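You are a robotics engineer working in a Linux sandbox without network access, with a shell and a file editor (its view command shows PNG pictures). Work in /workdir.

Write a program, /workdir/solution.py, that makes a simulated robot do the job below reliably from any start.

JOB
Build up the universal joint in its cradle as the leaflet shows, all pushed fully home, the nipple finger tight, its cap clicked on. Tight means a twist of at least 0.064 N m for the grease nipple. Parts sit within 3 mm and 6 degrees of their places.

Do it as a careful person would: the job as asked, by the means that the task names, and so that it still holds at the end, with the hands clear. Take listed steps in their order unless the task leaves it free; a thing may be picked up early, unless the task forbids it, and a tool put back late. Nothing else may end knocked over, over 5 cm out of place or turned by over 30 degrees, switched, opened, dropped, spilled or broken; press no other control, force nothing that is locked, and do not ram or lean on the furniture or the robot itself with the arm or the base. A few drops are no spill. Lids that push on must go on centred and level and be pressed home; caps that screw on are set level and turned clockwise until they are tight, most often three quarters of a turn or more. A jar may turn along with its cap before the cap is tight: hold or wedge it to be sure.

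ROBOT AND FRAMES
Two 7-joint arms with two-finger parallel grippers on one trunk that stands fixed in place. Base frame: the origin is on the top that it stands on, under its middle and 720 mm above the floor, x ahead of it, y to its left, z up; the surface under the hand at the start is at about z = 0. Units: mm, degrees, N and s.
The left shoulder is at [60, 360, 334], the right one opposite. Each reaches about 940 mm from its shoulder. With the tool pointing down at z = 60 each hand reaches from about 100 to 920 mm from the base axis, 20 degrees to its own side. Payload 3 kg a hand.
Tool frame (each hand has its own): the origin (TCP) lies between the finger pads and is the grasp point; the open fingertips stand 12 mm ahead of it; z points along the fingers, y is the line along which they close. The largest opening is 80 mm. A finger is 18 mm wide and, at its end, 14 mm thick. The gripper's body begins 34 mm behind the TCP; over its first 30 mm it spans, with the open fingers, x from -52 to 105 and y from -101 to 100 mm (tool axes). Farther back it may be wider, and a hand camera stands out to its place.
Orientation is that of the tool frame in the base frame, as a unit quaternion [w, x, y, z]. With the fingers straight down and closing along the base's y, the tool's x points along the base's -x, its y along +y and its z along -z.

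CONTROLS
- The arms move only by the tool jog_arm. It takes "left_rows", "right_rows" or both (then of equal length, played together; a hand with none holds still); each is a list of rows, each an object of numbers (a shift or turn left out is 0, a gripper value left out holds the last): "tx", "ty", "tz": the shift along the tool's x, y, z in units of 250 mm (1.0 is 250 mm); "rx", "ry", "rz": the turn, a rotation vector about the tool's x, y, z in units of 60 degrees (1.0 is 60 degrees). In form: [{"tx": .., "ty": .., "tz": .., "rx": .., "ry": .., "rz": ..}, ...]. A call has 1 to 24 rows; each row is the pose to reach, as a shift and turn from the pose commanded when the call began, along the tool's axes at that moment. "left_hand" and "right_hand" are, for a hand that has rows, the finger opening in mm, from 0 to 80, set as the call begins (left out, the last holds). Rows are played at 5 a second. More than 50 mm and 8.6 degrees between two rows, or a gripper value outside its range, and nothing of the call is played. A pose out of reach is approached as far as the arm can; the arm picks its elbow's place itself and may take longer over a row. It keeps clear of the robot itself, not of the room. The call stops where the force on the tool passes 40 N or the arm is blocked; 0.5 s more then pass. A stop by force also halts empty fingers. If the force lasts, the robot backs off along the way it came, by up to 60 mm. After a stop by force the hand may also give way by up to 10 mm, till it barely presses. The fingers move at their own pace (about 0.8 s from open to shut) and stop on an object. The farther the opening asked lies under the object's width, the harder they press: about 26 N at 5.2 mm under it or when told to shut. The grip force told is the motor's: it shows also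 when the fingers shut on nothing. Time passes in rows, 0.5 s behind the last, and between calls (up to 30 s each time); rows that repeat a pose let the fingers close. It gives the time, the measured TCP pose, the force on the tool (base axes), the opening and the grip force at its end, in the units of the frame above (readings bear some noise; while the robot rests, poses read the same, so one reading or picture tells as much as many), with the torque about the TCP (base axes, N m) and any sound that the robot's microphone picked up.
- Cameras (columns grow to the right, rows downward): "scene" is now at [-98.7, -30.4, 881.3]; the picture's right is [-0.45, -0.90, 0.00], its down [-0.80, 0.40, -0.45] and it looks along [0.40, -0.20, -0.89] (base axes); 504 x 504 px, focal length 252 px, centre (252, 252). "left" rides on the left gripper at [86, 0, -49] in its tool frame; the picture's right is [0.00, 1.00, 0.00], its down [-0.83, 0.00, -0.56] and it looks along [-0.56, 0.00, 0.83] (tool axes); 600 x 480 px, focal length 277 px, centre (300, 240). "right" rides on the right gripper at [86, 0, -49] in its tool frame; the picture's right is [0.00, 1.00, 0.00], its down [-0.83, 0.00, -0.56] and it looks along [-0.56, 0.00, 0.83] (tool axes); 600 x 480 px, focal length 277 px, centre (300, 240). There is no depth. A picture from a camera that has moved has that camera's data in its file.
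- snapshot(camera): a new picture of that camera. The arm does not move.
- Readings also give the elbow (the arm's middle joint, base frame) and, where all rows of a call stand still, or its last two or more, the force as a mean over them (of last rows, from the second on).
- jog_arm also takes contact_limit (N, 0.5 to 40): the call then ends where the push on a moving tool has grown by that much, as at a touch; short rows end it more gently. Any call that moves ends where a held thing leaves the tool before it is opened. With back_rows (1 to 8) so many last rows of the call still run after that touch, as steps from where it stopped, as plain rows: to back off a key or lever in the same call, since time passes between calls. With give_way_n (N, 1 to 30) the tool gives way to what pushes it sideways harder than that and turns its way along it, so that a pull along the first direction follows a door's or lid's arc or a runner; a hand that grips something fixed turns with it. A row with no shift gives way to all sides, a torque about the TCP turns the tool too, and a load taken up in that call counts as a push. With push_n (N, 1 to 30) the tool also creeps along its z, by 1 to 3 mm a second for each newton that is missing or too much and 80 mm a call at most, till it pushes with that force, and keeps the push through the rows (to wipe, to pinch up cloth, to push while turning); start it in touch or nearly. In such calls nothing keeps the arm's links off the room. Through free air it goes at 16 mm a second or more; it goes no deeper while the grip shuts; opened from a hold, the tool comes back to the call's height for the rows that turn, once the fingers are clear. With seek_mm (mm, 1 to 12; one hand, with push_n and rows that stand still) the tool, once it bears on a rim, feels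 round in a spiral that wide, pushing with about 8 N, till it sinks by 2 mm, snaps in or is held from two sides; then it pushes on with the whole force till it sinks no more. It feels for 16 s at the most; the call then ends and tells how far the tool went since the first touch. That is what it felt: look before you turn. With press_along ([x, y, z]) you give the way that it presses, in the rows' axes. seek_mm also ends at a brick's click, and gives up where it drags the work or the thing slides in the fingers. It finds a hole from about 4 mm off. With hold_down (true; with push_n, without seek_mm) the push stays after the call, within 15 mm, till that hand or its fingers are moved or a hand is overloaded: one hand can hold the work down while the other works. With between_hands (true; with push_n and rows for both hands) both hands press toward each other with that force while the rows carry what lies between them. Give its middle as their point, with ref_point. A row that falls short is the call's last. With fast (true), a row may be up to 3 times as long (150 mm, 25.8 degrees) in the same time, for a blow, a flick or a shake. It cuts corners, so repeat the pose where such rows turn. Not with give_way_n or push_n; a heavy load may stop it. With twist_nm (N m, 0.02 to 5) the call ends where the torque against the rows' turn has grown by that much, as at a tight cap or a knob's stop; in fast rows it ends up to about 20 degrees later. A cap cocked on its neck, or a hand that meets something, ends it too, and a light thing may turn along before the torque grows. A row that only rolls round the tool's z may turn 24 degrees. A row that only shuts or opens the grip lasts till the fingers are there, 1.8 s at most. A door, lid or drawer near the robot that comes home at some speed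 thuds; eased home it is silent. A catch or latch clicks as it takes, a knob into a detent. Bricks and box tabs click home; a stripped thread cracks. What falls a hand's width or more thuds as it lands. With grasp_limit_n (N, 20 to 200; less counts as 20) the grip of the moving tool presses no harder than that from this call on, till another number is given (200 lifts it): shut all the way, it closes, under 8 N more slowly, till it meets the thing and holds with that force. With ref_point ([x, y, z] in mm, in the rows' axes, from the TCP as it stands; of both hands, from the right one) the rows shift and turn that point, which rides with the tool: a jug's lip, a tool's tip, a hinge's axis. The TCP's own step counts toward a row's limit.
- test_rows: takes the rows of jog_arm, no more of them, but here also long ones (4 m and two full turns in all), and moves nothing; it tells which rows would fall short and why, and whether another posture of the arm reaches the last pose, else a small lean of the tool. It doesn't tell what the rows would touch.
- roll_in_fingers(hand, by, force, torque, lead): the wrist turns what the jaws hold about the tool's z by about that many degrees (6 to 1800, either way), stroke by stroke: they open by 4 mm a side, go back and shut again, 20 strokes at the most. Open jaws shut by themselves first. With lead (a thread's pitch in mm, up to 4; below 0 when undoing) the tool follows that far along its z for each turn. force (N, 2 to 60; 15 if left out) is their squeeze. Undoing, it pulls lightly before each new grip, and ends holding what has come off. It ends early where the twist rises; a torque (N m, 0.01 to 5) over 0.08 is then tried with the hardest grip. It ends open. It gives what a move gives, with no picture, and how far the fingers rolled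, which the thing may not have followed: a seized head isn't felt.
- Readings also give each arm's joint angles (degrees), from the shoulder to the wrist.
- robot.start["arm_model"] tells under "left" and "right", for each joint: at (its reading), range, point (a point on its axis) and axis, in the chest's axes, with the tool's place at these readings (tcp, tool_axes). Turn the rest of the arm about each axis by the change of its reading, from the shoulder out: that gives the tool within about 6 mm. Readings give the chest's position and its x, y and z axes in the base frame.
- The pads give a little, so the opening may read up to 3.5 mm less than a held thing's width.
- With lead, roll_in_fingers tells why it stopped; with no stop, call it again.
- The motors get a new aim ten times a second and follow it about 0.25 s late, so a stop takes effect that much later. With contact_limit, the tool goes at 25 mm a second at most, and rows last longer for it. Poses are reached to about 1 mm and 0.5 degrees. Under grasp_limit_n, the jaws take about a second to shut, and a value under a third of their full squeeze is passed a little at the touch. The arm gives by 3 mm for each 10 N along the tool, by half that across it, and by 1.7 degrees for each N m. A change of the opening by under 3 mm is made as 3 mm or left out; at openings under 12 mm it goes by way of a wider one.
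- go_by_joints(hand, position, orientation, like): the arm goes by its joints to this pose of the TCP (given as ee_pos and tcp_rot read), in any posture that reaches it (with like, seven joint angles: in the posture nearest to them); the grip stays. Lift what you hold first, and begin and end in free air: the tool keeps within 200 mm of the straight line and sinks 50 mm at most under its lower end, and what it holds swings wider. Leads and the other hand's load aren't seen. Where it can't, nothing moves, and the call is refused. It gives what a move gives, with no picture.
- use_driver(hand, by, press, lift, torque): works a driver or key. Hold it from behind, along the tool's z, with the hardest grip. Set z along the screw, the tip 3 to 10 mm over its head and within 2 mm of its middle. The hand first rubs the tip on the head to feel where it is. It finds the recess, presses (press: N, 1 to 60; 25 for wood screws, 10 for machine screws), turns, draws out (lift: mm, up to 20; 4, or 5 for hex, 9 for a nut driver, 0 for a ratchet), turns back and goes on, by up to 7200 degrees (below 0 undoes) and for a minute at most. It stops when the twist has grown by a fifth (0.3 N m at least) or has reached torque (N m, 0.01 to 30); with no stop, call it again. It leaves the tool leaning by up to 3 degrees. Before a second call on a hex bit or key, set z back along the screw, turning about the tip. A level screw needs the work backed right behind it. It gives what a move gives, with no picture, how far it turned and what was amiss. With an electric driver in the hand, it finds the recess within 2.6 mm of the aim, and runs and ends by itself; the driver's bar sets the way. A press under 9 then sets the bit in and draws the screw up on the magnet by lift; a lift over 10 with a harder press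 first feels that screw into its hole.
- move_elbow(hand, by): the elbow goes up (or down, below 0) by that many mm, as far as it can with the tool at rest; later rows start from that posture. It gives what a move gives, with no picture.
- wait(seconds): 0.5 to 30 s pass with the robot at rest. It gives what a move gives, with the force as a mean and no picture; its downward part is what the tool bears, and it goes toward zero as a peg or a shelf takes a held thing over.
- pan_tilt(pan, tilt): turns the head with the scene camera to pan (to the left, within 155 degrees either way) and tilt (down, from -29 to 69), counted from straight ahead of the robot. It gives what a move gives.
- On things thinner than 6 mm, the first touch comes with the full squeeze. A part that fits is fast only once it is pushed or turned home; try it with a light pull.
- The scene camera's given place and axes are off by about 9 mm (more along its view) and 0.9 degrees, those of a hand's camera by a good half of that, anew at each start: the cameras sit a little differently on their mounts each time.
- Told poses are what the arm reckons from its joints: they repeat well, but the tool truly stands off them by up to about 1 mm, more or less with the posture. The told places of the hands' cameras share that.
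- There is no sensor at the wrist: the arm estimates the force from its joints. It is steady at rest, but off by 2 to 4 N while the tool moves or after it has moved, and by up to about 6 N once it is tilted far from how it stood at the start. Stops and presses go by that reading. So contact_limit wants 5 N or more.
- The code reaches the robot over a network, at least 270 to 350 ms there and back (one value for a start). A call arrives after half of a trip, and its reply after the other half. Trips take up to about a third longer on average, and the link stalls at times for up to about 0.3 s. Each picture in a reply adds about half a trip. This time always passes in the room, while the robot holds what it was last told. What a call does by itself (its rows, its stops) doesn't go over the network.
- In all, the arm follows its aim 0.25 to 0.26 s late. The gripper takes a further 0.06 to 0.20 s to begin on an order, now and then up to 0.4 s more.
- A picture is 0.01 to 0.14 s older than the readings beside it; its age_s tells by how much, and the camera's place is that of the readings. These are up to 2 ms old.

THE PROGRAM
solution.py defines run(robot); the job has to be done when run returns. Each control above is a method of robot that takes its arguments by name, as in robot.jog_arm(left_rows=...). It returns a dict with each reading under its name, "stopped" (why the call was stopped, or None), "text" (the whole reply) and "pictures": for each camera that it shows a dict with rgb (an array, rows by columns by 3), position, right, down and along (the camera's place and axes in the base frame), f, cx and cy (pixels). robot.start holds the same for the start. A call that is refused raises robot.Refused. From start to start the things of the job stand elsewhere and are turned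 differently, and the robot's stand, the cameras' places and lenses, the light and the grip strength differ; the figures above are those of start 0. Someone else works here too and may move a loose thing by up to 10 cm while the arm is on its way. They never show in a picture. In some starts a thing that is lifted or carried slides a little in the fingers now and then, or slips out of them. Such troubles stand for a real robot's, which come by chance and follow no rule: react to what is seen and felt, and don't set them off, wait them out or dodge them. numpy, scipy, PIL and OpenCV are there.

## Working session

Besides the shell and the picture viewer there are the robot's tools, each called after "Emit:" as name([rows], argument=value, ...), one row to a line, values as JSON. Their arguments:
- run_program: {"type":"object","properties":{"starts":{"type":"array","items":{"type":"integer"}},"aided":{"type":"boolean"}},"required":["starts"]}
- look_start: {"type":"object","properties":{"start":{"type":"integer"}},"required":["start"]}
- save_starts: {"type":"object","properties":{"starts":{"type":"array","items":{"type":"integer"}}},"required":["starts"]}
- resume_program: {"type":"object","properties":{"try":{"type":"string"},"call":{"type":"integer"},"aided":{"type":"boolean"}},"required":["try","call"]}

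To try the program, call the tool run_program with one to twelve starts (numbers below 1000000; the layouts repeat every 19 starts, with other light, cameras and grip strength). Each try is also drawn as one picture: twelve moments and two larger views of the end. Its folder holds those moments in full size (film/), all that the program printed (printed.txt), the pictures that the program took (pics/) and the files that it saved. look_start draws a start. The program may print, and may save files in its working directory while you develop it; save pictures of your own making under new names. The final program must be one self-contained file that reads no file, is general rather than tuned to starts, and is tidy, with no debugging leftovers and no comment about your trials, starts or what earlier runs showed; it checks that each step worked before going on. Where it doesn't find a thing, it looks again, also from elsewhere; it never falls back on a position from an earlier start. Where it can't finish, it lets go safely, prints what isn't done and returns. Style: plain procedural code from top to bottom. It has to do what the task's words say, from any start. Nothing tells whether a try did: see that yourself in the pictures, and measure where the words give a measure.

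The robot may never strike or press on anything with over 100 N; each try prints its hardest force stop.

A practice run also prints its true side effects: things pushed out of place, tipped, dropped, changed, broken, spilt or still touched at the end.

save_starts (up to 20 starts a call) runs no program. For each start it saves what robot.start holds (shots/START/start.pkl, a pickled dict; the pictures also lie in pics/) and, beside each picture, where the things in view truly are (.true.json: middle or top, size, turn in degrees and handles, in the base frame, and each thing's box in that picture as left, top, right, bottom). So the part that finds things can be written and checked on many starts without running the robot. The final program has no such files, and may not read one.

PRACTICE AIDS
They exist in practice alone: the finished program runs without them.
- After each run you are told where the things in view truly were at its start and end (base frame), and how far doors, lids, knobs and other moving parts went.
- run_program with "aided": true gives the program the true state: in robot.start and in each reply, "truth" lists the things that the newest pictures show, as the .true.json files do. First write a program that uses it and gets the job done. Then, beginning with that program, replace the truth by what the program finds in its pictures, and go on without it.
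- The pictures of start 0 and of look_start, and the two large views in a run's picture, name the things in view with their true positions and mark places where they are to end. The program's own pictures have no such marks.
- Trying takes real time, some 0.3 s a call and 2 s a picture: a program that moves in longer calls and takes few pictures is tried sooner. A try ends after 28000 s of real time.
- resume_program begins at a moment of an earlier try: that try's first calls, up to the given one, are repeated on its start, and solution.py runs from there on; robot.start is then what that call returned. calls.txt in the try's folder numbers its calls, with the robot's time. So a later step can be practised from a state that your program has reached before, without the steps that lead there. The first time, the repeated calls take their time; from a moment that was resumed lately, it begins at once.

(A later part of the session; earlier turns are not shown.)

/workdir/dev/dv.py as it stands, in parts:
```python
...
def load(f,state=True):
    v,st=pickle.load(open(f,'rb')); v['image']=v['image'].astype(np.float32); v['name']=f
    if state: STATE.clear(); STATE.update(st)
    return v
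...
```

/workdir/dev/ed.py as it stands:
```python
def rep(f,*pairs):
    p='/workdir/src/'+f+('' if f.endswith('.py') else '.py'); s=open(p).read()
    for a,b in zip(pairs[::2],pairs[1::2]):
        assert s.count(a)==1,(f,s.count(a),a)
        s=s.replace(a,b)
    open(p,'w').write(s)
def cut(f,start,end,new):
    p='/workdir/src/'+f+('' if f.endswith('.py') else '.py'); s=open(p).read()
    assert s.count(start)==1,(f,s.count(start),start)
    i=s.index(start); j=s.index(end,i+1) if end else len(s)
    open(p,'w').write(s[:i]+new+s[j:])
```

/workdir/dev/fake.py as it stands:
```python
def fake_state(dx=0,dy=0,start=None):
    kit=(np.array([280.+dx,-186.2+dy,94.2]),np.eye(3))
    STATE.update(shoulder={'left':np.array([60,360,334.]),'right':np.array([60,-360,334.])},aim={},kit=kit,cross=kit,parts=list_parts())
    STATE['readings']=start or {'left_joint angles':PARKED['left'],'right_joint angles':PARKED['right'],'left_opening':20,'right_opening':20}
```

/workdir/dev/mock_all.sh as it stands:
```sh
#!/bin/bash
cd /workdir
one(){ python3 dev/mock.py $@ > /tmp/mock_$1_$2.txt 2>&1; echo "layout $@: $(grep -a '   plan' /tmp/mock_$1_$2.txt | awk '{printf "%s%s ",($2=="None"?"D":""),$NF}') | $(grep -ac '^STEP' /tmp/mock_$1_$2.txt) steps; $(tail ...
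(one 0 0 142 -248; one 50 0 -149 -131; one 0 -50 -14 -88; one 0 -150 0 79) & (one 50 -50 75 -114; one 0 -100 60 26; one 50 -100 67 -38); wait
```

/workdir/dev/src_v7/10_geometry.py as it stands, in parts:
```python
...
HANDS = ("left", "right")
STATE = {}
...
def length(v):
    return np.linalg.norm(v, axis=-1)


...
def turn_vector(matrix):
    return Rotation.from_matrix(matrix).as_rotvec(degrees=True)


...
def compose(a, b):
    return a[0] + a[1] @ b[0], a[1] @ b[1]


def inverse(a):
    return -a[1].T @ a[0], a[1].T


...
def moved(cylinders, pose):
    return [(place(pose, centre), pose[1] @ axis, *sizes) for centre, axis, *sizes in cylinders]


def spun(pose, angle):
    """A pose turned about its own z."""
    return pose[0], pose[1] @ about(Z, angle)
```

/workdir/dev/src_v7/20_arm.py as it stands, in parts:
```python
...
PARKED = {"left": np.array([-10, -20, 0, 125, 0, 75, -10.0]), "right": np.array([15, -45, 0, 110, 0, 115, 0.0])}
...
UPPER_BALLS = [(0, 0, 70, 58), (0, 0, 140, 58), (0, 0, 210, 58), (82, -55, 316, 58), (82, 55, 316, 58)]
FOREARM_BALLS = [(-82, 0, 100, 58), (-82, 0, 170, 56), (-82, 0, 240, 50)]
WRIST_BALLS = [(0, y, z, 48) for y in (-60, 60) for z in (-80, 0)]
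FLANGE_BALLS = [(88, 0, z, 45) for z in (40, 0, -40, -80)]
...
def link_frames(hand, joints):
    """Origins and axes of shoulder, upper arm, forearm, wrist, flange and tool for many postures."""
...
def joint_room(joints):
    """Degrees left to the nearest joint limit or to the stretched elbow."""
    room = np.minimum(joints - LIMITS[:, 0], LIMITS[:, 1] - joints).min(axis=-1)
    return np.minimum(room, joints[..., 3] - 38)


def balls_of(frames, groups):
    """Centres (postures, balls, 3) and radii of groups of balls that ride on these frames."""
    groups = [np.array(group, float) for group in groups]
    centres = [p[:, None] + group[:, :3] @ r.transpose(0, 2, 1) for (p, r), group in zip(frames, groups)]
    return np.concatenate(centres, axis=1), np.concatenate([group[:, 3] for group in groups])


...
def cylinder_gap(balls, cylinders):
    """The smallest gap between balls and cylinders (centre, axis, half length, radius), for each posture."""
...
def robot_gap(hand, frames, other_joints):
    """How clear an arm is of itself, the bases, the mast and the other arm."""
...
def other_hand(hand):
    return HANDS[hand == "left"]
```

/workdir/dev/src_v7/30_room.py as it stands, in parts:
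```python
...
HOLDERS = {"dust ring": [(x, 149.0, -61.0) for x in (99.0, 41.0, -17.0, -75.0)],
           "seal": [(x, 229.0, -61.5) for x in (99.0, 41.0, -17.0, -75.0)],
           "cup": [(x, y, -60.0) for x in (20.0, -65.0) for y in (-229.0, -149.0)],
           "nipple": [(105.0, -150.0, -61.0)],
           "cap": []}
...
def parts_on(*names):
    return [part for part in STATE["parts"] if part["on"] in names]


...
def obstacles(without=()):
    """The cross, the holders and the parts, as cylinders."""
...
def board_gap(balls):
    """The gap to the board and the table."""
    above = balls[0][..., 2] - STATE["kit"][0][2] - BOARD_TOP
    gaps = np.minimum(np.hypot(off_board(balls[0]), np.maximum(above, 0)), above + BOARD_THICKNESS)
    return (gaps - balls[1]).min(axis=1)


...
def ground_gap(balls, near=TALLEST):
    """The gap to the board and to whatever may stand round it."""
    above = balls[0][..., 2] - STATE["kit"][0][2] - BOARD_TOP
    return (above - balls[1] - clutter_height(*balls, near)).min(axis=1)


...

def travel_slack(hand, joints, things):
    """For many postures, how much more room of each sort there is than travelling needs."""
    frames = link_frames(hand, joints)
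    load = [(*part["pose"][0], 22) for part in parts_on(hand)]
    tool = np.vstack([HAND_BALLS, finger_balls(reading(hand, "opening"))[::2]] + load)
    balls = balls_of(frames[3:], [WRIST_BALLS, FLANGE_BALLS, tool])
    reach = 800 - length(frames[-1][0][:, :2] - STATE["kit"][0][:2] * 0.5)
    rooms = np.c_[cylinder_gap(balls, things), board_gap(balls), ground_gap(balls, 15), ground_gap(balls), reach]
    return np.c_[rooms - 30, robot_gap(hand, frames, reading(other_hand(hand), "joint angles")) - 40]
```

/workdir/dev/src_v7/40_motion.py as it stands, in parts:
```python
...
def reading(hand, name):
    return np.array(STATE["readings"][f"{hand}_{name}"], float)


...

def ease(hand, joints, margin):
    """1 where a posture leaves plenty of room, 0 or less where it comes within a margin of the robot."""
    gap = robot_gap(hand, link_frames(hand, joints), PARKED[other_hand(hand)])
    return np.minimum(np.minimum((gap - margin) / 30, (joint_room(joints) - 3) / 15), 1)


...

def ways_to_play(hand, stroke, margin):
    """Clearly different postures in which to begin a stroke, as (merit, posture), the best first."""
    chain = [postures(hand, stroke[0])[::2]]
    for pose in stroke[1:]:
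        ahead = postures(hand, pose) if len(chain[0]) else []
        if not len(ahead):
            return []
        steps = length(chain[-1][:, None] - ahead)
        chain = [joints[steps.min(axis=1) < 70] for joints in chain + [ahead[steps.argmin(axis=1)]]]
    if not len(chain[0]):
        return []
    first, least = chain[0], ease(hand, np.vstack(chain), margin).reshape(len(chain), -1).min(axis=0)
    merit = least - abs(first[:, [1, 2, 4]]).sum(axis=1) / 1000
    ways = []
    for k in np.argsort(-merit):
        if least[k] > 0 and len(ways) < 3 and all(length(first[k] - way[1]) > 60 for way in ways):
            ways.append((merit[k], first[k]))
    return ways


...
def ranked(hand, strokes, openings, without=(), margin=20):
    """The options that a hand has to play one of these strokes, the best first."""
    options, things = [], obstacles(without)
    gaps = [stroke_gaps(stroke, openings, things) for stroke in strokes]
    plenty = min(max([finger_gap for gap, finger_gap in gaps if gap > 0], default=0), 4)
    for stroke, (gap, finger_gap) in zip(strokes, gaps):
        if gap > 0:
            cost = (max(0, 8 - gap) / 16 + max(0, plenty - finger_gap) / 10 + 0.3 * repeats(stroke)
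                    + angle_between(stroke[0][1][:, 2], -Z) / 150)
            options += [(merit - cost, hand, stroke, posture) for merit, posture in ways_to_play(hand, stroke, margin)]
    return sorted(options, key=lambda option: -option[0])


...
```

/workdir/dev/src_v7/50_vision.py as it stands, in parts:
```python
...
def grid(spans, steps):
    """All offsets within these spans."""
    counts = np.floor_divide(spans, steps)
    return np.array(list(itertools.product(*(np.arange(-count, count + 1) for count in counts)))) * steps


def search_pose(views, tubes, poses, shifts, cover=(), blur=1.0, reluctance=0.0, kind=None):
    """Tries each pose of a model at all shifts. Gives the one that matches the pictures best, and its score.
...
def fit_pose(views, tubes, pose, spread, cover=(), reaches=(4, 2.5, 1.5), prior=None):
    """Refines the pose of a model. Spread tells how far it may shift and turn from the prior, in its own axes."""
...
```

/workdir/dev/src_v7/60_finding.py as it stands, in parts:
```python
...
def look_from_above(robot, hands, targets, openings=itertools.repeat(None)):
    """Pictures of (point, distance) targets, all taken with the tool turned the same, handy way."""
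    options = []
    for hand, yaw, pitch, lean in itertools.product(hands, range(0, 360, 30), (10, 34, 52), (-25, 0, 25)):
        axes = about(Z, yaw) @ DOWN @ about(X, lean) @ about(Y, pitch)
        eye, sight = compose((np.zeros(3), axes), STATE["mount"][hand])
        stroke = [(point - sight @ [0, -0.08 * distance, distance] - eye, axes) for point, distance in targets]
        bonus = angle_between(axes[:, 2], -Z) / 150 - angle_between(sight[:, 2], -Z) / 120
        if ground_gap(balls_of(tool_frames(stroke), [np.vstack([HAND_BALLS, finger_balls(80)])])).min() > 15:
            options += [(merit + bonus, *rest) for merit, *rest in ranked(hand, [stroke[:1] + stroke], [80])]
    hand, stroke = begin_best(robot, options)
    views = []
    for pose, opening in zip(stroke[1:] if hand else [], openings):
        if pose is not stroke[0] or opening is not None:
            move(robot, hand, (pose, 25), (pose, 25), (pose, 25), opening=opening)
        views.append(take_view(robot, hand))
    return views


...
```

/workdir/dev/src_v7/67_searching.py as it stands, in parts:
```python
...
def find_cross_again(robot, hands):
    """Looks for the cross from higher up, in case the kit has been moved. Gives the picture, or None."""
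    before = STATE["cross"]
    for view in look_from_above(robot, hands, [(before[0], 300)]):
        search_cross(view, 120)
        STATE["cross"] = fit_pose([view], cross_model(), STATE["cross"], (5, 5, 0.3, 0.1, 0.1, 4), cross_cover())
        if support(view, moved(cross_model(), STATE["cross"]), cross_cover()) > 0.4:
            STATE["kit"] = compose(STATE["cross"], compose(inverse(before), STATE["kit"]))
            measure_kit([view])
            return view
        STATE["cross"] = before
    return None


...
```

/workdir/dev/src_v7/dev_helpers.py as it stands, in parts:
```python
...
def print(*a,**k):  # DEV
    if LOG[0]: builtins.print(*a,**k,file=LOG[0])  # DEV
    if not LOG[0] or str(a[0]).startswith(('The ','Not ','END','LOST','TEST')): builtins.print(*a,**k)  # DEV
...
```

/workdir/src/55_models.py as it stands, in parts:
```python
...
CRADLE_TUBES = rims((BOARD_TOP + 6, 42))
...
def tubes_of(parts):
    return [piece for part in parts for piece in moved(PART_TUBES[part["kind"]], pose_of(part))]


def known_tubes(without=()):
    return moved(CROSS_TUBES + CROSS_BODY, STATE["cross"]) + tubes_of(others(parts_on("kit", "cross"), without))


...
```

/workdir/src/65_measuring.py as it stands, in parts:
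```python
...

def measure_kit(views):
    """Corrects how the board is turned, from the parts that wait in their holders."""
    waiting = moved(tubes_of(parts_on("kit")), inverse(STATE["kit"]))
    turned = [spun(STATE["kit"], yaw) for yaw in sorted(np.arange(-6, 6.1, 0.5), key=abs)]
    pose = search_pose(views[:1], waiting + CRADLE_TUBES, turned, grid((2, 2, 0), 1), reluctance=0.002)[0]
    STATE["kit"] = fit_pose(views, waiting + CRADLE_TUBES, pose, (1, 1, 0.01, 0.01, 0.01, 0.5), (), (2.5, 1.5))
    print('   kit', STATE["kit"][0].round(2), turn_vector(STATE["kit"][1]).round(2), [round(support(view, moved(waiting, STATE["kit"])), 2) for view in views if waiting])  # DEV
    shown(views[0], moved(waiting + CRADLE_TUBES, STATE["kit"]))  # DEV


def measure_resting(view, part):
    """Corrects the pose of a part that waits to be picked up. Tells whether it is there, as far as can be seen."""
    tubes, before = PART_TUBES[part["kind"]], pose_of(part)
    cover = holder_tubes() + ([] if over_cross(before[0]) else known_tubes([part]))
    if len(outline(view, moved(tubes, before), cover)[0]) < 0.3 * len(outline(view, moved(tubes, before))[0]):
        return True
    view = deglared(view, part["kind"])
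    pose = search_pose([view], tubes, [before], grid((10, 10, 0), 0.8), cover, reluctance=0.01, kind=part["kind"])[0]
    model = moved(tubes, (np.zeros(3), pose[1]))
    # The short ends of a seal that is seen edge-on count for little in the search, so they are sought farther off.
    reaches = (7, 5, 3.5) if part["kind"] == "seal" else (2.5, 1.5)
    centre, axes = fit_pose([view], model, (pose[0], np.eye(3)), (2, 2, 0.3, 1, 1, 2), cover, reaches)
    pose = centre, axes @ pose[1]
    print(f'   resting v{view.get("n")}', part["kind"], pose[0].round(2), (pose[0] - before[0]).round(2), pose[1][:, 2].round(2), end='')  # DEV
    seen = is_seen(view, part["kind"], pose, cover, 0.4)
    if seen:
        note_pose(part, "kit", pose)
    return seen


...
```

```bash
cd /workdir; cat > dev/t_arm.py <<'EOF'
exec(open('/workdir/dev/dv.py').read())
import builtins,re
rows=[]
for run in sorted(glob.glob('runs/045_start*')+glob.glob('runs/042_start*')):
    n=9; load(f'{run}/v009.pkl'); things=obstacles(); cur=9
    for i,l in enumerate(open(run+'/log.txt',errors='ignore')):
        m=re.search(r' v(\d+) ',l)
        if m and int(m[1])>cur+3:
            cur=int(m[1]); load(f'{run}/v{cur:03d}.pkl'); things=obstacles()
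        m=re.match(r'\s+(jog|goq) ([lr]) ([\d.]+) .* J (\[.*?\])',l)
        if m:
            h={'l':'left','r':'right'}[m[2]]; q=np.array(eval(m[4]),float); fr=link_frames(h,q)
            g=[float(cylinder_gap(balls_of([fr[k]],[B]),things)[0]) for k,B in ((2,FOREARM_BALLS),(3,WRIST_BALLS),(4,FLANGE_BALLS))]
            allb=balls_of(fr[1:5],[UPPER_BALLS,FOREARM_BALLS,WRIST_BALLS,FLANGE_BALLS])
            rows.append((min(g),np.round(g).tolist(),round(float(ground_gap(allb)[0])),run[5:],m[3],m[1],m[2],q.tolist(),'LEANT' if 'leant' in l else ''))
rows.sort()
for r in rows[:60]: builtins.print(round(r[0]),*r[1:])
builtins.print('leant:'); 
for r in rows:
    if r[-1]: builtins.print(round(r[0]),*r[1:])
builtins.print('ground:')
for r in sorted(rows,key=lambda r:r[2])[:15]: builtins.print(round(r[0]),*r[1:])
builtins.print(len(rows),np.percentile([r[0] for r in rows],[1,2,5,10,25,50]))
EOF
python3 dev/t_arm.py
```

```text
-20 [56.0, -20.0, 58.0] 13 045_start3040 815.8 jog l [70.0, 76.0, -7.0, 56.0, 2.0, 9.0, -171.0] LEANT
2 [151.0, 2.0, 70.0] 34 045_start3040 931.3 jog l [86.0, 57.0, -31.0, 91.0, -12.0, 4.0, -85.0] LEANT
11 [159.0, 11.0, 60.0] 37 045_start3040 906.5 goq l [71.0, 54.0, -8.0, 85.0, -46.0, 1.0, -164.0] 
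11 [159.0, 11.0, 60.0] 37 045_start3040 908.4 jog l [71.0, 54.0, -8.0, 85.0, -46.0, 1.0, -164.0] 
12 [140.0, 12.0, 91.0] 20 045_start3040 1128.9 jog l [50.0, 69.0, 12.0, 59.0, -82.0, 2.0, -111.0] LEANT
13 [115.0, 13.0, 71.0] 30 045_start3040 817.8 jog l [71.0, 61.0, -7.0, 79.0, 0.0, 1.0, -170.0] LEANT
15 [140.0, 15.0, 34.0] 22 042_start3003 1254.1 jog l [44.0, 67.0, 21.0, 70.0, -23.0, 23.0, -186.0] 
15 [140.0, 15.0, 34.0] 22 042_start3003 1255.8 jog l [44.0, 67.0, 21.0, 70.0, -23.0, 23.0, -186.0] 
16 [116.0, 16.0, 72.0] 30 045_start3040 810.9 goq l [72.0, 61.0, -8.0, 79.0, 3.0, 1.0, -172.0] 
18 [116.0, 18.0, 73.0] 25 042_start3020 860.4 jog l [58.0, 66.0, 2.0, 68.0, -4.0, 21.0, -178.0] 
18 [116.0, 18.0, 73.0] 25 042_start3020 862.0 jog l [58.0, 66.0, 2.0, 68.0, -4.0, 21.0, -178.0] 
19 [121.0, 19.0, 60.0] 21 045_start3040 1180.1 jog l [60.0, 68.0, 6.0, 59.0, -98.0, 20.0, -106.0] LEANT
20 [160.0, 20.0, 75.0] 36 045_start3040 1142.1 goq l [65.0, 54.0, -2.0, 83.0, -52.0, 3.0, -162.0] 
20 [160.0, 20.0, 75.0] 36 045_start3040 1143.8 jog l [65.0, 54.0, -2.0, 83.0, -52.0, 3.0, -162.0] 
20 [164.0, 20.0, 75.0] 38 045_start3040 1052.7 goq l [62.0, 53.0, 0.0, 85.0, -50.0, 1.0, -90.0] 
20 [181.0, 60.0, 20.0] 38 045_start3040 1182.8 jog l [59.0, 52.0, 0.0, 84.0, -126.0, 18.0, -73.0] LEANT
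20 [155.0, 20.0, 86.0] 34 045_start3040 910.4 jog l [64.0, 57.0, 0.0, 78.0, -44.0, 5.0, -172.0] LEANT
21 [162.0, 21.0, 50.0] 35 045_start3040 1175.7 goq l [67.0, 55.0, 5.0, 81.0, -109.0, 27.0, -86.0] 
21 [162.0, 21.0, 50.0] 35 045_start3040 1177.4 jog l [67.0, 55.0, 5.0, 81.0, -109.0, 27.0, -86.0] 
21 [163.0, 21.0, 76.0] 38 045_start3040 1054.4 jog l [62.0, 53.0, 1.0, 85.0, -50.0, 1.0, -90.0] 
22 [121.0, 22.0, 75.0] 26 042_start3020 857.1 jog l [58.0, 65.0, 2.0, 69.0, -4.0, 21.0, -178.0] 
24 [158.0, 24.0, 54.0] 32 045_start3054 819.9 jog l [61.0, 59.0, 16.0, 78.0, 16.0, 41.0, -92.0] 
24 [158.0, 24.0, 54.0] 32 045_start3054 821.7 jog l [61.0, 59.0, 16.0, 78.0, 16.0, 41.0, -92.0] 
28 [167.0, 28.0, 78.0] 37 042_start3002 832.1 jog l [66.0, 54.0, 1.0, 82.0, -52.0, 5.0, -86.0] 
28 [108.0, 28.0, 119.0] 15 045_start3040 928.6 jog l [78.0, 74.0, -25.0, 52.0, -10.0, 24.0, -87.0] 
29 [153.0, 40.0, 29.0] 29 045_start3049 860.2 jog l [54.0, 62.0, 14.0, 72.0, -15.0, 32.0, -185.0] 
29 [153.0, 40.0, 29.0] 29 045_start3049 861.9 jog l [54.0, 62.0, 14.0, 72.0, -15.0, 32.0, -185.0] 
32 [171.0, 32.0, 82.0] 40 045_start3040 795.5 jog l [57.0, 51.0, 2.0, 93.0, -12.0, -5.0, -132.0] 
34 [167.0, 34.0, 100.0] 38 045_start3040 809.3 goq l [63.0, 53.0, -2.0, 87.0, -10.0, 0.0, -148.0] 
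38 [183.0, 38.0, 82.0] 38 045_start3040 1140.6 goq l [57.0, 52.0, 6.0, 83.0, -70.0, 5.0, -143.0] 
38 [172.0, 38.0, 88.0] 38 045_start3040 836.9 goq l [72.0, 53.0, -6.0, 83.0, -44.0, 4.0, -165.0] 
38 [172.0, 38.0, 88.0] 38 045_start3040 839.5 jog l [72.0, 53.0, -6.0, 83.0, -44.0, 4.0, -164.0] 
38 [176.0, 38.0, 89.0] 38 042_start3002 828.9 goq l [66.0, 53.0, 1.0, 82.0, -52.0, 5.0, -86.0] 
38 [171.0, 38.0, 76.0] 36 045_start3040 987.8 goq l [73.0, 55.0, -7.0, 78.0, -56.0, 23.0, -53.0] 
41 [171.0, 41.0, 77.0] 36 045_start3040 989.5 jog l [73.0, 55.0, -6.0, 78.0, -56.0, 23.0, -54.0] 
41 [183.0, 41.0, 43.0] 39 045_start3043 1348.8 jog l [68.0, 51.0, 8.0, 91.0, 21.0, 47.0, -122.0] 
41 [183.0, 41.0, 43.0] 39 045_start3043 1350.9 jog l [68.0, 51.0, 8.0, 91.0, 21.0, 47.0, -122.0] 
42 [183.0, 59.0, 42.0] 36 045_start3040 1124.5 goq l [56.0, 54.0, 10.0, 78.0, -122.0, 8.0, -62.0] 
42 [183.0, 59.0, 42.0] 36 045_start3040 1126.2 jog l [56.0, 54.0, 10.0, 78.0, -122.0, 8.0, -62.0] 
43 [185.0, 43.0, 77.0] 37 045_start3040 1150.1 jog l [47.0, 53.0, 6.0, 88.0, -54.0, -2.0, -174.0] 
44 [161.0, 44.0, 74.0] 38 045_start3040 790.0 jog l [79.0, 53.0, -12.0, 89.0, -9.0, -2.0, -118.0] 
45 [189.0, 46.0, 45.0] 40 045_start3043 1345.7 jog l [68.0, 50.0, 8.0, 92.0, 21.0, 47.0, -122.0] 
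45 [161.0, 45.0, 74.0] 38 045_start3040 787.9 goq l [79.0, 53.0, -11.0, 89.0, -9.0, -2.0, -118.0] 
45 [215.0, 105.0, 45.0] 67 042_start3004 921.6 jog r [24.0, 25.0, 2.0, 137.0, -15.0, 58.0, -5.0] 
45 [277.0, 137.0, 45.0] 55 045_start3057 207.4 jog l [54.0, 32.0, 3.0, 123.0, -4.0, 25.0, -30.0] 
46 [149.0, 46.0, 84.0] 27 045_start3040 924.1 goq l [95.0, 64.0, -33.0, 77.0, -11.0, 17.0, -77.0] 
46 [149.0, 46.0, 84.0] 27 045_start3040 925.8 jog l [95.0, 64.0, -33.0, 77.0, -11.0, 17.0, -77.0] 
46 [220.0, 102.0, 46.0] 64 042_start3017 917.6 jog r [0.0, 26.0, 4.0, 136.0, 1.0, 59.0, 4.0] 
46 [220.0, 102.0, 46.0] 64 042_start3017 919.4 jog r [0.0, 26.0, 4.0, 136.0, 1.0, 59.0, 4.0] 
46 [157.0, 59.0, 46.0] 19 042_start3004 573.4 jog l [58.0, 70.0, 27.0, 58.0, -16.0, 53.0, -105.0] 
46 [139.0, 46.0, 119.0] 22 045_start3040 992.2 jog l [62.0, 68.0, 1.0, 56.0, -48.0, 27.0, -73.0] 
46 [277.0, 135.0, 46.0] 55 042_start3003 216.8 jog l [57.0, 32.0, 0.0, 123.0, 0.0, 25.0, -33.0] 
46 [276.0, 131.0, 46.0] 58 042_start3014 160.5 jog l [57.0, 28.0, -3.0, 132.0, 1.0, 20.0, -36.0] 
46 [276.0, 131.0, 46.0] 58 042_start3014 162.1 jog l [57.0, 28.0, -3.0, 132.0, 1.0, 20.0, -36.0] 
46 [234.0, 115.0, 46.0] 70 045_start3044 1003.9 jog r [32.0, 18.0, 4.0, 151.0, -33.0, 50.0, -8.0] 
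46 [234.0, 115.0, 46.0] 70 045_start3044 1005.8 jog r [32.0, 18.0, 4.0, 151.0, -33.0, 50.0, -8.0] 
47 [280.0, 137.0, 47.0] 59 045_start3045 213.7 jog l [59.0, 25.0, 0.0, 137.0, 2.0, 19.0, -34.0] 
47 [280.0, 137.0, 47.0] 59 045_start3045 215.5 jog l [59.0, 25.0, 0.0, 137.0, 2.0, 19.0, -34.0] 
47 [276.0, 130.0, 47.0] 58 045_start3054 153.8 jog l [55.0, 28.0, -1.0, 131.0, 2.0, 21.0, -39.0] 
47 [276.0, 130.0, 47.0] 58 045_start3054 155.4 jog l [55.0, 28.0, -1.0, 131.0, 2.0, 21.0, -39.0] 
leant:
-20 [56.0, -20.0, 58.0] 13 045_start3040 815.8 jog l [70.0, 76.0, -7.0, 56.0, 2.0, 9.0, -171.0] LEANT
2 [151.0, 2.0, 70.0] 34 045_start3040 931.3 jog l [86.0, 57.0, -31.0, 91.0, -12.0, 4.0, -85.0] LEANT
12 [140.0, 12.0, 91.0] 20 045_start3040 1128.9 jog l [50.0, 69.0, 12.0, 59.0, -82.0, 2.0, -111.0] LEANT
13 [115.0, 13.0, 71.0] 30 045_start3040 817.8 jog l [71.0, 61.0, -7.0, 79.0, 0.0, 1.0, -170.0] LEANT
19 [121.0, 19.0, 60.0] 21 045_start3040 1180.1 jog l [60.0, 68.0, 6.0, 59.0, -98.0, 20.0, -106.0] LEANT
20 [181.0, 60.0, 20.0] 38 045_start3040 1182.8 jog l [59.0, 52.0, 0.0, 84.0, -126.0, 18.0, -73.0] LEANT
20 [155.0, 20.0, 86.0] 34 045_start3040 910.4 jog l [64.0, 57.0, 0.0, 78.0, -44.0, 5.0, -172.0] LEANT
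52 [188.0, 52.0, 65.0] 40 045_start3040 913.1 jog l [55.0, 51.0, -2.0, 92.0, -50.0, -6.0, -172.0] LEANT
53 [225.0, 125.0, 53.0] 34 045_start3040 1131.7 jog l [38.0, 56.0, 19.0, 76.0, -140.0, 2.0, -59.0] LEANT
374 [471.0, 374.0, 380.0] 65 045_start3040 941.2 goq l [58.0, 10.0, -9.0, 106.0, -5.0, 33.0, -54.0] LEANT
ground:
167 [366.0, 226.0, 167.0] -9 045_start3044 976.9 jog l [5.0, 28.0, 39.0, 142.0, -54.0, -11.0, -177.0] 
105 [309.0, 197.0, 105.0] 3 045_start3040 1915.4 jog r [-6.0, 27.0, 1.0, 130.0, -5.0, 83.0, -1.0] 
66 [127.0, 80.0, 66.0] 9 045_start3056 557.3 jog l [50.0, 79.0, 52.0, 57.0, -46.0, 58.0, -90.0] 
66 [127.0, 80.0, 66.0] 9 045_start3056 559.1 jog l [50.0, 79.0, 52.0, 57.0, -46.0, 58.0, -90.0] 
66 [126.0, 80.0, 66.0] 9 042_start3002 582.6 jog l [50.0, 79.0, 52.0, 57.0, -46.0, 58.0, -91.0] 
70 [129.0, 85.0, 70.0] 9 042_start3002 580.8 jog l [50.0, 79.0, 52.0, 56.0, -46.0, 59.0, -91.0] 
62 [144.0, 82.0, 62.0] 11 045_start3046 485.9 jog l [49.0, 78.0, 51.0, 56.0, -55.0, 67.0, -88.0] 
62 [144.0, 82.0, 62.0] 11 045_start3046 487.7 jog l [49.0, 78.0, 51.0, 56.0, -55.0, 67.0, -88.0] 
62 [145.0, 83.0, 62.0] 11 045_start3057 475.2 jog l [49.0, 78.0, 51.0, 56.0, -55.0, 67.0, -87.0] 
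62 [145.0, 83.0, 62.0] 11 045_start3057 476.8 jog l [49.0, 78.0, 51.0, 56.0, -55.0, 67.0, -87.0] 
65 [250.0, 170.0, 65.0] 11 045_start3044 732.2 jog r [39.0, -74.0, -105.0, 156.0, -78.0, 86.0, 9.0] 
65 [252.0, 172.0, 65.0] 11 045_start3044 733.9 jog r [38.0, -74.0, -105.0, 156.0, -78.0, 86.0, 8.0] 
70 [150.0, 89.0, 70.0] 11 042_start3015 498.6 jog l [48.0, 77.0, 51.0, 57.0, -55.0, 66.0, -87.0] 
70 [150.0, 89.0, 70.0] 11 042_start3015 500.4 jog l [48.0, 77.0, 51.0, 57.0, -55.0, 66.0, -87.0] 
61 [129.0, 76.0, 61.0] 12 045_start3045 565.6 jog l [53.0, 76.0, 44.0, 57.0, -37.0, 56.0, -94.0] 
6908 [ 47.531  54.992  64.39   69.725  78.165 123.946]
```

```bash
cd /workdir; cat > dev/e.py <<'EOF'
exec(open('/workdir/dev/ed.py').read())
rep('30_room',
'''def travel_slack(hand, joints, things):''','''def arm_gap(frames, things):
    """How clear forearm and wrist are of these things and of the board, for each posture."""
    balls = balls_of(frames[2:], [FOREARM_BALLS, WRIST_BALLS, FLANGE_BALLS])
    return np.minimum(cylinder_gap(balls, things), board_gap(balls))


def travel_slack(hand, joints, things):''',
'''    return np.c_[rooms - 30, robot_gap(hand, frames, reading(other_hand(hand), "joint angles")) - 40]''',
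'''    from_robot = robot_gap(hand, frames, reading(other_hand(hand), "joint angles"))
    return np.c_[rooms - 30, arm_gap(frames, things) - 45, from_robot - 40]''')
rep('40_motion',
'''def ease(hand, joints, margin):
    """1 where a posture leaves plenty of room, 0 or less where it comes within a margin of the robot."""
    gap = robot_gap(hand, link_frames(hand, joints), PARKED[other_hand(hand)])
    return np.minimum(np.minimum((gap - margin) / 30, (joint_room(joints) - 3) / 15), 1)
''','''def ease(hand, joints, things, margin):
    """1 where a posture leaves plenty of room, 0 or less where it comes too near the robot, a limit or a thing."""
    frames = link_frames(hand, joints)
    rooms = [(robot_gap(hand, frames, PARKED[other_hand(hand)]) - margin) / 30, (joint_room(joints) - 3) / 15,
             (arm_gap(frames, things) - 32) / 15]
    return np.minimum(np.min(rooms, axis=0), 1)
''',
'def ways_to_play(hand, stroke, margin):','def ways_to_play(hand, stroke, things, margin):',
'''    first, least = chain[0], ease(hand, np.vstack(chain), margin).reshape(len(chain), -1).min(axis=0)''',
'''    first, least = chain[0], ease(hand, np.vstack(chain), things, margin).reshape(len(chain), -1).min(axis=0)''',
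'''            options += [(merit - cost, hand, stroke, posture) for merit, posture in ways_to_play(hand, stroke, margin)]''',
'''            options += [(merit - cost, hand, stroke, posture)
                        for merit, posture in ways_to_play(hand, stroke, things, margin)]''')
rep('60_finding',
'''        stroke = [(point - sight @ [0, -0.08 * distance, distance] - eye, axes) for point, distance in targets]
''','''        stops = [point - sight @ [0, -0.08 * distance, distance] - eye for point, distance in targets]
        stroke = [(point, axes) for last, stop in zip(stops[:1] + stops, stops) for point in ((last + stop) / 2, stop)]
''',
'ranked(hand, [stroke[:1] + stroke], [80])','ranked(hand, [stroke], [80])',
'''    for pose, opening in zip(stroke[1:] if hand else [], openings):
        if pose is not stroke[0] or opening is not None:''','''    for pose, opening in zip(stroke[1::2] if hand else [], openings):
        if views or opening is not None:''')
rep('67_searching',
'''            STATE["kit"] = compose(STATE["cross"], compose(inverse(before), STATE["kit"]))
            measure_kit([view])
''','''            # The cross has a little play in its cradle, so a small turn of it is no turn of the kit.
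            (centre, axes), (level, kit_axes) = STATE["cross"], STATE["kit"]
            turned = length(turn_vector(axes @ kit_axes.T)) > 3
            STATE["kit"] = np.r_[centre[:2], level[2]], axes if turned else kit_axes
            measure_kit([view])
''')
cut('65_measuring','def measure_kit(views):','def measure_resting','''def measure_kit(views):
    """Corrects how the board is turned, from the parts that wait in their holders, if there are any."""
    waiting = [part for part in parts_on("kit") if HOLDERS[part["kind"]]]
    if waiting:
        tubes, cover = moved(tubes_of(waiting), inverse(STATE["kit"])) + CRADLE_TUBES, known_tubes(waiting)
        turned = [spun(STATE["kit"], yaw) for yaw in sorted(np.arange(-6, 6.1, 0.5), key=abs)]
        pose = search_pose(views[:1], tubes, turned, grid((2, 2, 0), 1), cover, reluctance=0.002)[0]
        STATE["kit"] = fit_pose(views, tubes, pose, (1, 1, 0.01, 0.01, 0.01, 0.5), cover, (2.5, 1.5))
        shown(views[0], moved(tubes, STATE["kit"]), cover)  # DEV
    print('   kit', STATE["kit"][0].round(2), turn_vector(STATE["kit"][1]).round(2), len(waiting))  # DEV


''')
EOF
python3 dev/e.py; grep -n "ease(\|ways_to_play(" src/*.py; cat > dev/t_kit2.py <<'EOF'
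exec(open('/workdir/dev/dv.py').read())
import builtins,io,contextlib,re
def shown(*a,**k): pass
# every find_cross_again picture of run 045: kit after the new rule against the next close look at the cross
for run in sorted(glob.glob('runs/045_start*')):
    L=open(run+'/log.txt',errors='ignore').read().split('\n'); n=0
    for i,l in enumerate(L):
        for m in re.finditer(r' v(\d+)|\[(\d+), (\d+), (\d+)\] None',l): n=max([n]+[int(x) for x in m.groups() if x])
        if l.startswith('   kit') and n>8:
            v=load(f'{run}/v{n+1:03d}.pkl')
            def look_from_above(*a): return [v]
            with contextlib.redirect_stdout(io.StringIO()) as o: find_cross_again(None,HANDS)
            nxt=next((x for x in L[i:] if x.startswith('   cross v')),'')
            builtins.print(run[-4:],n+1,'old',l[7:55],'new',o.getvalue().strip()[4:],'| close',nxt[13:62])
EOF
python3 dev/t_kit2.py
```

```text
src/40_motion.py:188:def ease(hand, joints, things, margin):
src/40_motion.py:201:def ways_to_play(hand, stroke, things, margin):
src/40_motion.py:212:    first, least = chain[0], ease(hand, np.vstack(chain), things, margin).reshape(len(chain), -1).min(axis=0)
src/40_motion.py:237:                        for merit, posture in ways_to_play(hand, stroke, things, margin)]
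3040 84 old [ 280.17 -186.74   94.22] [-0.05  0.03 -0.2 ] [] new [ 279.99 -186.06   94.29] [-0.05  0.02 -0.11] 0 | close  [ 293.82 -169.56   93.98] [ 0.02 -0.01 -0.32] 0.
3040 89 old [ 280.72 -186.8    94.17] [-0.05  0.03  0.97] [] new [ 279.59 -184.99   94.22] [-0.05  0.03 -0.2 ] 0 | close  [ 293.82 -169.56   93.98] [ 0.02 -0.01 -0.32] 0.
3040 94 old [ 277.4  -186.55   94.37] [-0.05  0.03  1.08] [] new [ 278.6  -185.13   94.17] [-0.05  0.03  0.97] 0 | close  [ 293.82 -169.56   93.98] [ 0.02 -0.01 -0.32] 0.
3040 102 old [ 301.24 -165.81   94.56] [-0.04  0.04  1.03] [] new [ 301.52 -166.41   94.37] [-0.05  0.03  1.08] 0 | close  [ 293.82 -169.56   93.98] [ 0.02 -0.01 -0.32] 0.
3040 107 old [ 299.77 -167.83   94.85] [-0.03  0.05  0.95] [] new [ 301.05 -166.75   94.56] [-0.04  0.04  1.03] 0 | close  [ 293.82 -169.56   93.98] [ 0.02 -0.01 -0.32] 0.
3040 112 old [ 297.  -170.4   95.1] [-0.03  0.06  1.01] [] new [ 300.76 -167.05   94.85] [-0.03  0.05  0.95] 0 | close  [ 293.82 -169.56   93.98] [ 0.02 -0.01 -0.32] 0.
3040 119 old [ 290.85 -174.3    95.24] [-0.02  0.06  0.62] [] new [ 294.18 -168.26   95.1 ] [-0.03  0.06  1.01] 0 | close  [ 293.82 -169.56   93.98] [ 0.02 -0.01 -0.32] 0.
3040 130 old [ 290.18 -173.87   95.42] [-0.04  0.08  0.45] [] new [ 295.62 -169.7    95.24] [-0.02  0.06  0.62] 0 | close  [ 295.32 -169.41   94.34] [-0.04 -0.02 -0.31] 0.
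3040 144 old [ 288.07 -172.7    95.76] [-0.03  0.09  0.55] [] new [ 294.38 -169.27   95.42] [-0.04  0.08  0.45] 0 | close  [ 295.97 -169.1    94.53] [-0.03 -0.01 -0.76] 0.
3040 152 old [ 290.86 -174.96   95.78] [-0.04  0.09  0.49] [] new [ 294.93 -169.43   95.76] [-0.03  0.09  0.55] 0 | close  [ 294.88 -169.73   93.87] [ 0.03  0.08 -0.88] 0.
3040 161 old [ 287.79 -172.77   96.06] [-0.03  0.12  0.57] [] new [ 294.36 -168.77   95.78] [-0.04  0.09 -0.97] 1 | close  [ 295.6  -169.6    93.59] [-0.04  0.06 -0.89] 0.
3040 176 old [ 289.76 -175.55   96.28] [-0.04  0.15  0.52] [] new [ 293.99 -169.58   96.06] [-0.03  0.12  0.57] 0 | close  [ 295.6  -169.6    93.59] [-0.04  0.06 -0.89] 0.
3042 10 old [ 318.07 -285.79   94.04] [-0.07  0.08 -1.27] [0 new [ 318.03 -285.89   93.94] [-0.07  0.08 -1.26] 13 | close [ 318.18 -286.37   93.72] [-0.01 -0.03 -1.11] 0.8
3042 12 old [ 317.93 -263.81   94.06] [-0.08  0.08 -1.29] [0 new [ 317.96 -263.28   94.01] [-0.07  0.08 -1.29] 13 | close [ 317.38 -263.09   93.78] [ 0.02 -0.01 -1.15] 0.7
3042 21 old [ 315.7  -262.36   94.21] [-0.08  0.09 -1.46] [0 new [ 315.66 -262.2    94.06] [-0.08  0.08 -1.44] 11 | close [ 316.72 -262.81   94.35] [ 0.01  0.1  -0.74] 0.6
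3042 26 old [ 318.34 -263.25   94.35] [-0.09  0.08 -1.32] [0 new [ 318.41 -261.47   94.21] [-0.08  0.09 -1.35] 11 | close [ 316.72 -262.81   94.35] [ 0.01  0.1  -0.74] 0.6
3042 48 old [ 318.22 -264.43   94.58] [-0.09  0.08 -1.3 ] [0 new [ 318.16 -261.18   94.35] [-0.09  0.08 -1.35] 9 | close [ 316.94 -263.04   93.71] [-0.09  0.03 -1.43] 0.6
3042 53 old [ 315.65 -263.13   94.79] [-0.09  0.09 -1.41] [0 new [ 315.73 -261.48   94.58] [-0.09  0.08 -1.4 ] 9 | close [ 316.94 -263.04   93.71] [-0.09  0.03 -1.43] 0.6
3042 114 old [ 313.02 -265.83   95.01] [-0.09  0.1  -1.39] [] new [ 316.06 -263.55   94.79] [-0.09  0.09 -1.41] 0 | close  [ 316.06 -263.31   93.05] [ 0.03  0.01 -2.88] 0.
3043 16 old [ 329.65 -185.72   94.47] [-0.06  0.06 -0.16] [0 new [ 329.65 -185.75   94.4 ] [-0.06  0.06 -0.16] 11 | close [ 329.51 -186.65   94.19] [ 0.01 -0.02 -0.24] 0.6
3043 22 old [ 328.74 -186.89   94.59] [-0.07  0.06 -0.26] [0 new [ 328.62 -186.97   94.47] [-0.06  0.06 -0.22] 11 | close [ 329.51 -186.65   94.19] [ 0.01 -0.02 -0.24] 0.6
3043 28 old [ 328.62 -187.46   94.66] [-0.08  0.05 -0.17] [0 new [ 328.64 -187.64   94.58] [-0.08  0.06 -0.19] 11 | close [ 329.51 -186.65   94.19] [ 0.01 -0.02 -0.24] 0.6
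3043 34 old [ 328.21 -186.73   94.74] [-0.07  0.04 -0.25] [0 new [ 328.11 -186.86   94.66] [-0.08  0.05 -0.22] 11 | close [ 329.51 -186.65   94.19] [ 0.01 -0.02 -0.24] 0.6
3043 40 old [ 328.41 -185.98   94.73] [-0.08  0.05 -0.09] [0 new [ 328.32 -186.02   94.73] [-0.07  0.04 -0.09] 11 | close [ 329.51 -186.65   94.19] [ 0.01 -0.02 -0.24] 0.6
3043 115 old [ 328.49 -185.4    94.76] [-0.08  0.06 -0.11] [0 new [ 328.04 -185.46   94.73] [-0.08  0.05 -0.09] 0 | close  [ 328.57 -186.12   93.14] [-0.04  0.03 -0.23] 0.
3043 127 old [ 329.68 -188.17   94.69] [-0.09  0.08 -0.16] [] new [ 328.78 -186.6    94.76] [-0.08  0.06 -0.11] 0 | close  [ 328.21 -185.86   93.58] [-0.05  0.03 -0.17] 0.
3044 10 old [ 317.38 -335.27   94.76] [-0.04  0.06 -0.99] [0 new [ 317.33 -335.11   94.7 ] [-0.04  0.05 -0.97] 13 | close [ 317.19 -336.9    94.38] [-0.03 -0.   -0.85] 0.8
3044 12 old [ 317.21 -310.83   94.77] [-0.05  0.06 -0.92] [0 new [ 317.23 -310.03   94.74] [-0.04  0.06 -0.93] 13 | close [ 316.74 -310.85   93.86] [ 0.03 -0.02 -0.89] 0.7
3044 94 old [ 318.9  -312.66   94.85] [-0.05  0.08 -0.95] [] new [ 316.71 -310.65   94.77] [-0.05  0.06 -0.92] 0 | close [ 315.72 -311.61   94.09] [-0.01  0.02 -1.2 ] 0.8
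3045 84 old [ 277.34 -187.9    94.76] [-0.09  0.08 -0.05] [] new [ 279.59 -186.26   94.67] [-0.08  0.07 -0.06] 0 | close [ 279.91 -186.36   93.4 ] [-0.03  0.03 -1.1 ] 0.8
3046 87 old [ 331.18 -235.99   93.98] [-0.05  0.04 -0.06] [] new [ 329.79 -235.84   93.96] [-0.05  0.04 -0.04] 0 | close [ 330.04 -236.07   93.6 ] [0.05 0.   1.32] 0.87
3047 56 old [ 330.9  -186.38   94.09] [ 0.01  0.05 -0.01] [0 new [ 330.81 -186.26   93.87] [0.   0.05 0.02] 5 | close [ 330.34 -186.37   93.72] [0.01 0.02 0.57] 0.8
3047 86 old [ 330.95 -187.59   94.05] [0.01 0.06 0.02] [] new [ 330.07 -186.32   94.09] [ 0.01  0.05 -0.01] 0 | close [ 329.64 -185.97   92.87] [-0.01  0.04 -0.47] 0.8
3049 86 old [ 332.14 -238.86   93.83] [-0.05  0.07 -1.09] [] new [ 329.29 -236.35   93.78] [-0.05  0.06 -1.05] 0 | close [ 328.98 -236.42   92.98] [ 0.05  0.04 -0.1 ] 0.7
3054 84 old [ 329.95 -186.5    93.87] [-0.04  0.03 -0.13] [] new [ 330.72 -185.51   93.88] [-0.04  0.04 -0.03] 0 | close [ 328.94 -185.97   92.82] [-0.01  0.1  -1.48] 0.7
3055 86 old [ 327.7  -286.63   94.32] [-0.04  0.06 -0.2 ] [] new [ 328.73 -286.23   94.27] [-0.03  0.04 -0.16] 0 | close [ 328.99 -287.07   93.3 ] [-0.03  0.03 -1.6 ] 0.8
3056 86 old [ 282.2  -182.95   94.4 ] [-0.06  0.06 -0.08] [] new [ 280.23 -185.24   94.54] [-0.06  0.06 -0.09] 0 | close [ 280.08 -185.55   92.77] [ 0.03 -0.01 -1.61] 0.8
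3057 84 old [ 331.1  -238.12   94.  ] [-0.03  0.08 -0.08] [] new [ 329.45 -236.74   93.89] [-0.02  0.07 -0.04] 0 | close [ 329.21 -236.34   93.18] [ 0.01 -0.03 -1.08] 0.8
```

```bash
cd /workdir; nproc; time dev/mock_all.sh; cat dev/t_cap2.py
```

```text
2
layout 50 -50 75 -114: 1.07 1.16 1.15 1.15 1.14 1.26 1.27 1.27 1.0 0.29 0.98 0.81 1.03 1.07  | 38 steps; The universal joint is built up. END 790.9 calls 287 think 36.28512422499999 hold 236.35096253199845 pics 92 
layout 0 0 142 -248: 1.08 1.18 1.16 1.17 1.15 1.09 1.23 1.28 0.41 0.53 0.41 0.81 1.26 0.92  | 38 steps; The universal joint is built up. END 791.2 calls 283 think 42.73214590800004 hold 238.76176704490072 pics 92 
layout 0 -100 60 26: 1.06 1.16 1.16 1.15 1.14 1.27 1.28 1.27 0.76 0.88 0.28 0.81 0.88 0.95  | 38 steps; The universal joint is built up. END 826.2 calls 301 think 37.114578323999964 hold 236.43961176589164 pics 96 
layout 50 0 -149 -131: 1.08 1.17 1.21 1.15 1.14 1.17 1.3 1.27 1.1 0.94 0.86 0.8 1.13 0.16  | 38 steps; The universal joint is built up. END 823.3 calls 304 think 38.96027048599998 hold 235.0133279998732 pics 92 
layout 50 -100 67 -38: 1.06 1.16 1.15 1.14 1.12 1.26 1.26 1.25 0.61 0.46 0.95 0.85 0.94 0.94  | 38 steps; The universal joint is built up. END 815.7 calls 307 think 31.757135603999988 hold 236.86775157821316 pics 92 
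layout 0 -50 -14 -88: 1.07 1.16 1.16 1.17 1.16 1.27 1.3 1.25 -0.19 1.13 0.6 0.41 0.65 1.12 -0.04  | 40 steps; The universal joint is built up. END 889.1 calls 329 think 55.99425061000003 hold 255.98408496748803 pics 96 
layout 0 -150 0 79: 0.55 1.15 1.15 1.15 0.56 1.26 1.25 1.22 -0.01 1.12 0.9 0.49 0.85 0.89 0.82  | 40 steps; The universal joint is built up. END 900.0 calls 341 think 43.031185220999994 hold 253.00144481972546 pics 100
exec(open('/workdir/dev/dv.py').read())
for dx,dy,cx,cy in [(0,-100,60,26),(42,-77,60,26),(50,-100,67,-38),(42,-127,0,79),(50,0,-149,-131),(50,-50,169,-222),(0,0,142,-248),(50,0,99,-118),(50,-50,75,-114),(0,0,-70,0),(0,-50,-70,-60),(0,-50,-100,-90),(0,-50,-140,-60),(0,-50,-140,100)]:
    fake_state(dx,dy); STATE['tried']=[]
    cap=STATE['parts'][-1]; nip=STATE['parts'][-2]
    for k,p in enumerate(STATE['parts'][:-1]):
        ax=Z if p is nip else JOURNALS[k%4]
        note_pose(p,'cross',seat(ax,HOME[p['kind']])); p['seat']=ax
    p=STATE['kit'][0]+[cx,cy,BOARD_TOP+7]; p[2]-=15*(off_board(p)>0)
    note_pose(cap,'kit',(p,np.eye(3))); cap['goal']=Z
    t=time.time(); _,ax,opts=plan_carry(cap)
    if opts:
        o=max(opts,key=lambda o:o[0]); print(dx,dy,cx,cy,p.round(),len(opts),round(o[0],2),o[1],o[2][1][1][:,2].round(2),o[2][1][1][:,0].round(2),o[3].round(),round(time.time()-t,1))
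    else: print(dx,dy,cx,cy,p.round(),'NONE')
real	3m4.463s
user	4m39.962s
sys	0m11.600s
```

```bash
cd /workdir; ls shots | head -30 | tr '\n' ' '; cat dev/fake.py | head -30; for d in runs/045_* runs/042_*; do s=${d##*start}; echo $((s%19)) $(grep -a "calibrated right" $d/log.txt | head -1 | cut -c21-45) $(grep -a "^cap " $d/log.txt | grep -o "([0-9.]*, array([^)]*)" | sort | tail -1) $(grep -a "loose cap" $d/log.txt | head -1 | cut -d']' -f2); done | sort -n
```

```text
0 1 10 11 12 13 14 15 16 17 18 19 2 20 21 23 3 4 5 6 7 8 9 def fake_state(dx=0,dy=0,start=None):
    kit=(np.array([280.+dx,-186.2+dy,94.2]),np.eye(3))
    STATE.update(shoulder={'left':np.array([60,360,334.]),'right':np.array([60,-360,334.])},aim={},kit=kit,cross=kit,parts=list_parts())
    STATE['readings']=start or {'left_joint angles':PARKED['left'],'right_joint angles':PARKED['right'],'left_opening':20,'right_opening':20}
0 [ 279.61 -185.78 94.36] (1.34, array([ 422., -434., 22.]) [ 422.2 -434.5 22.2
0 [ 280.15 -186.22 94.3 ] (1.12, array([ 422., -434., 22.]) [ 422. -434.3 22.4
1 [ 329.33 -235.51 94.38] (1.41, array([ 461., -354., 22.]) [ 462.4 -355.5 23.1
2 [ 279.34 -286.13 94.34] (1.34, array([ 339., -260., 23.]) [ 375.8 -234.7 22.7
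2 [ 279.49 -285.35 94.16] (1.39, array([ 340., -260., 22.]) [ 376.1 -240. 23.
3 [ 328.76 -185.57 94.13] (1.61, array([ 178., -318., 7.]) [ 179.9 -316.4 7.7
3 [ 329.36 -185.09 93.92] (1.55, array([ 179., -318., 7.]) [ 180.9 -315.7 7.6
4 [ 279.57 -335.41 94.94] (1.41, array([ 280., -256., 23.]) [ 317.1 -233.3 22.9
4 [ 280.96 -335.56 93.9 ] (0.82, array([ 283., -256., 22.]) [ 317.9 -228.7 22.1
5 [ 279.7 -186. 94.96] (1.46, array([ 432., -342., 23.]) [ 432.8 -341.2 22.8
6 [ 330.29 -236.09 93.89] (0.93, array([ 308., -310., 22.]) [ 308.8 -311.1 22.
7 [ 329.51 -185.56 94.02] (1.31, array([ 428., -302., 22.]) [ 429.3 -304.8 22.
8 [ 279.13 -186.23 93.81] (1.1, array([ 353., -174., 22.]) [ 353.2 -173.2 22.
9 [ 327.64 -235.78 93.77] (1.53, array([ 403., -350., 22.]) [ 404.5 -350.7 21.8
10 [ 329.88 -235.83 93.95] (1.39, array([ 500., -458., 7.]) [ 499. -457.9 7.4
11 [ 279.67 -235.62 94.01] (1.29, array([ 266., -323., 22.]) [ 265.6 -323.6 22.1
12 [ 329.12 -185.45 93.92] (1.46, array([ 451., -298., 22.]) [ 452.6 -298.3 22.
13 [ 330.48 -235.65 94.34] (1.3, array([ 388., -488., 23.]) [ 386.5 -490.2 22.8
14 [ 329.64 -185.82 93.45] (1.51, array([ 217., -372., 22.]) [ 216.4 -373.3 21.9
15 [ 329.3 -286. 94.08] (1.17, array([ 395., -324., 22.]) [ 396. -324.3 22.3
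15 [ 329.48 -285.26 94.27] (1.31, array([ 398., -323., 22.]) [ 397. -322.9 22.1
16 [ 279.44 -186.07 94.65] (1.26, array([ 337., -380., 23.]) [ 336.6 -380.1 22.4
17 [ 329.3 -235.92 93.71] (1.54, array([ 409., -306., 22.]) [ 408.4 -306.9 22.
18 [ 330.11 -186.05 94.05] (1.32, array([ 478., -354., 22.]) [ 478.4 -354.2 22.
```

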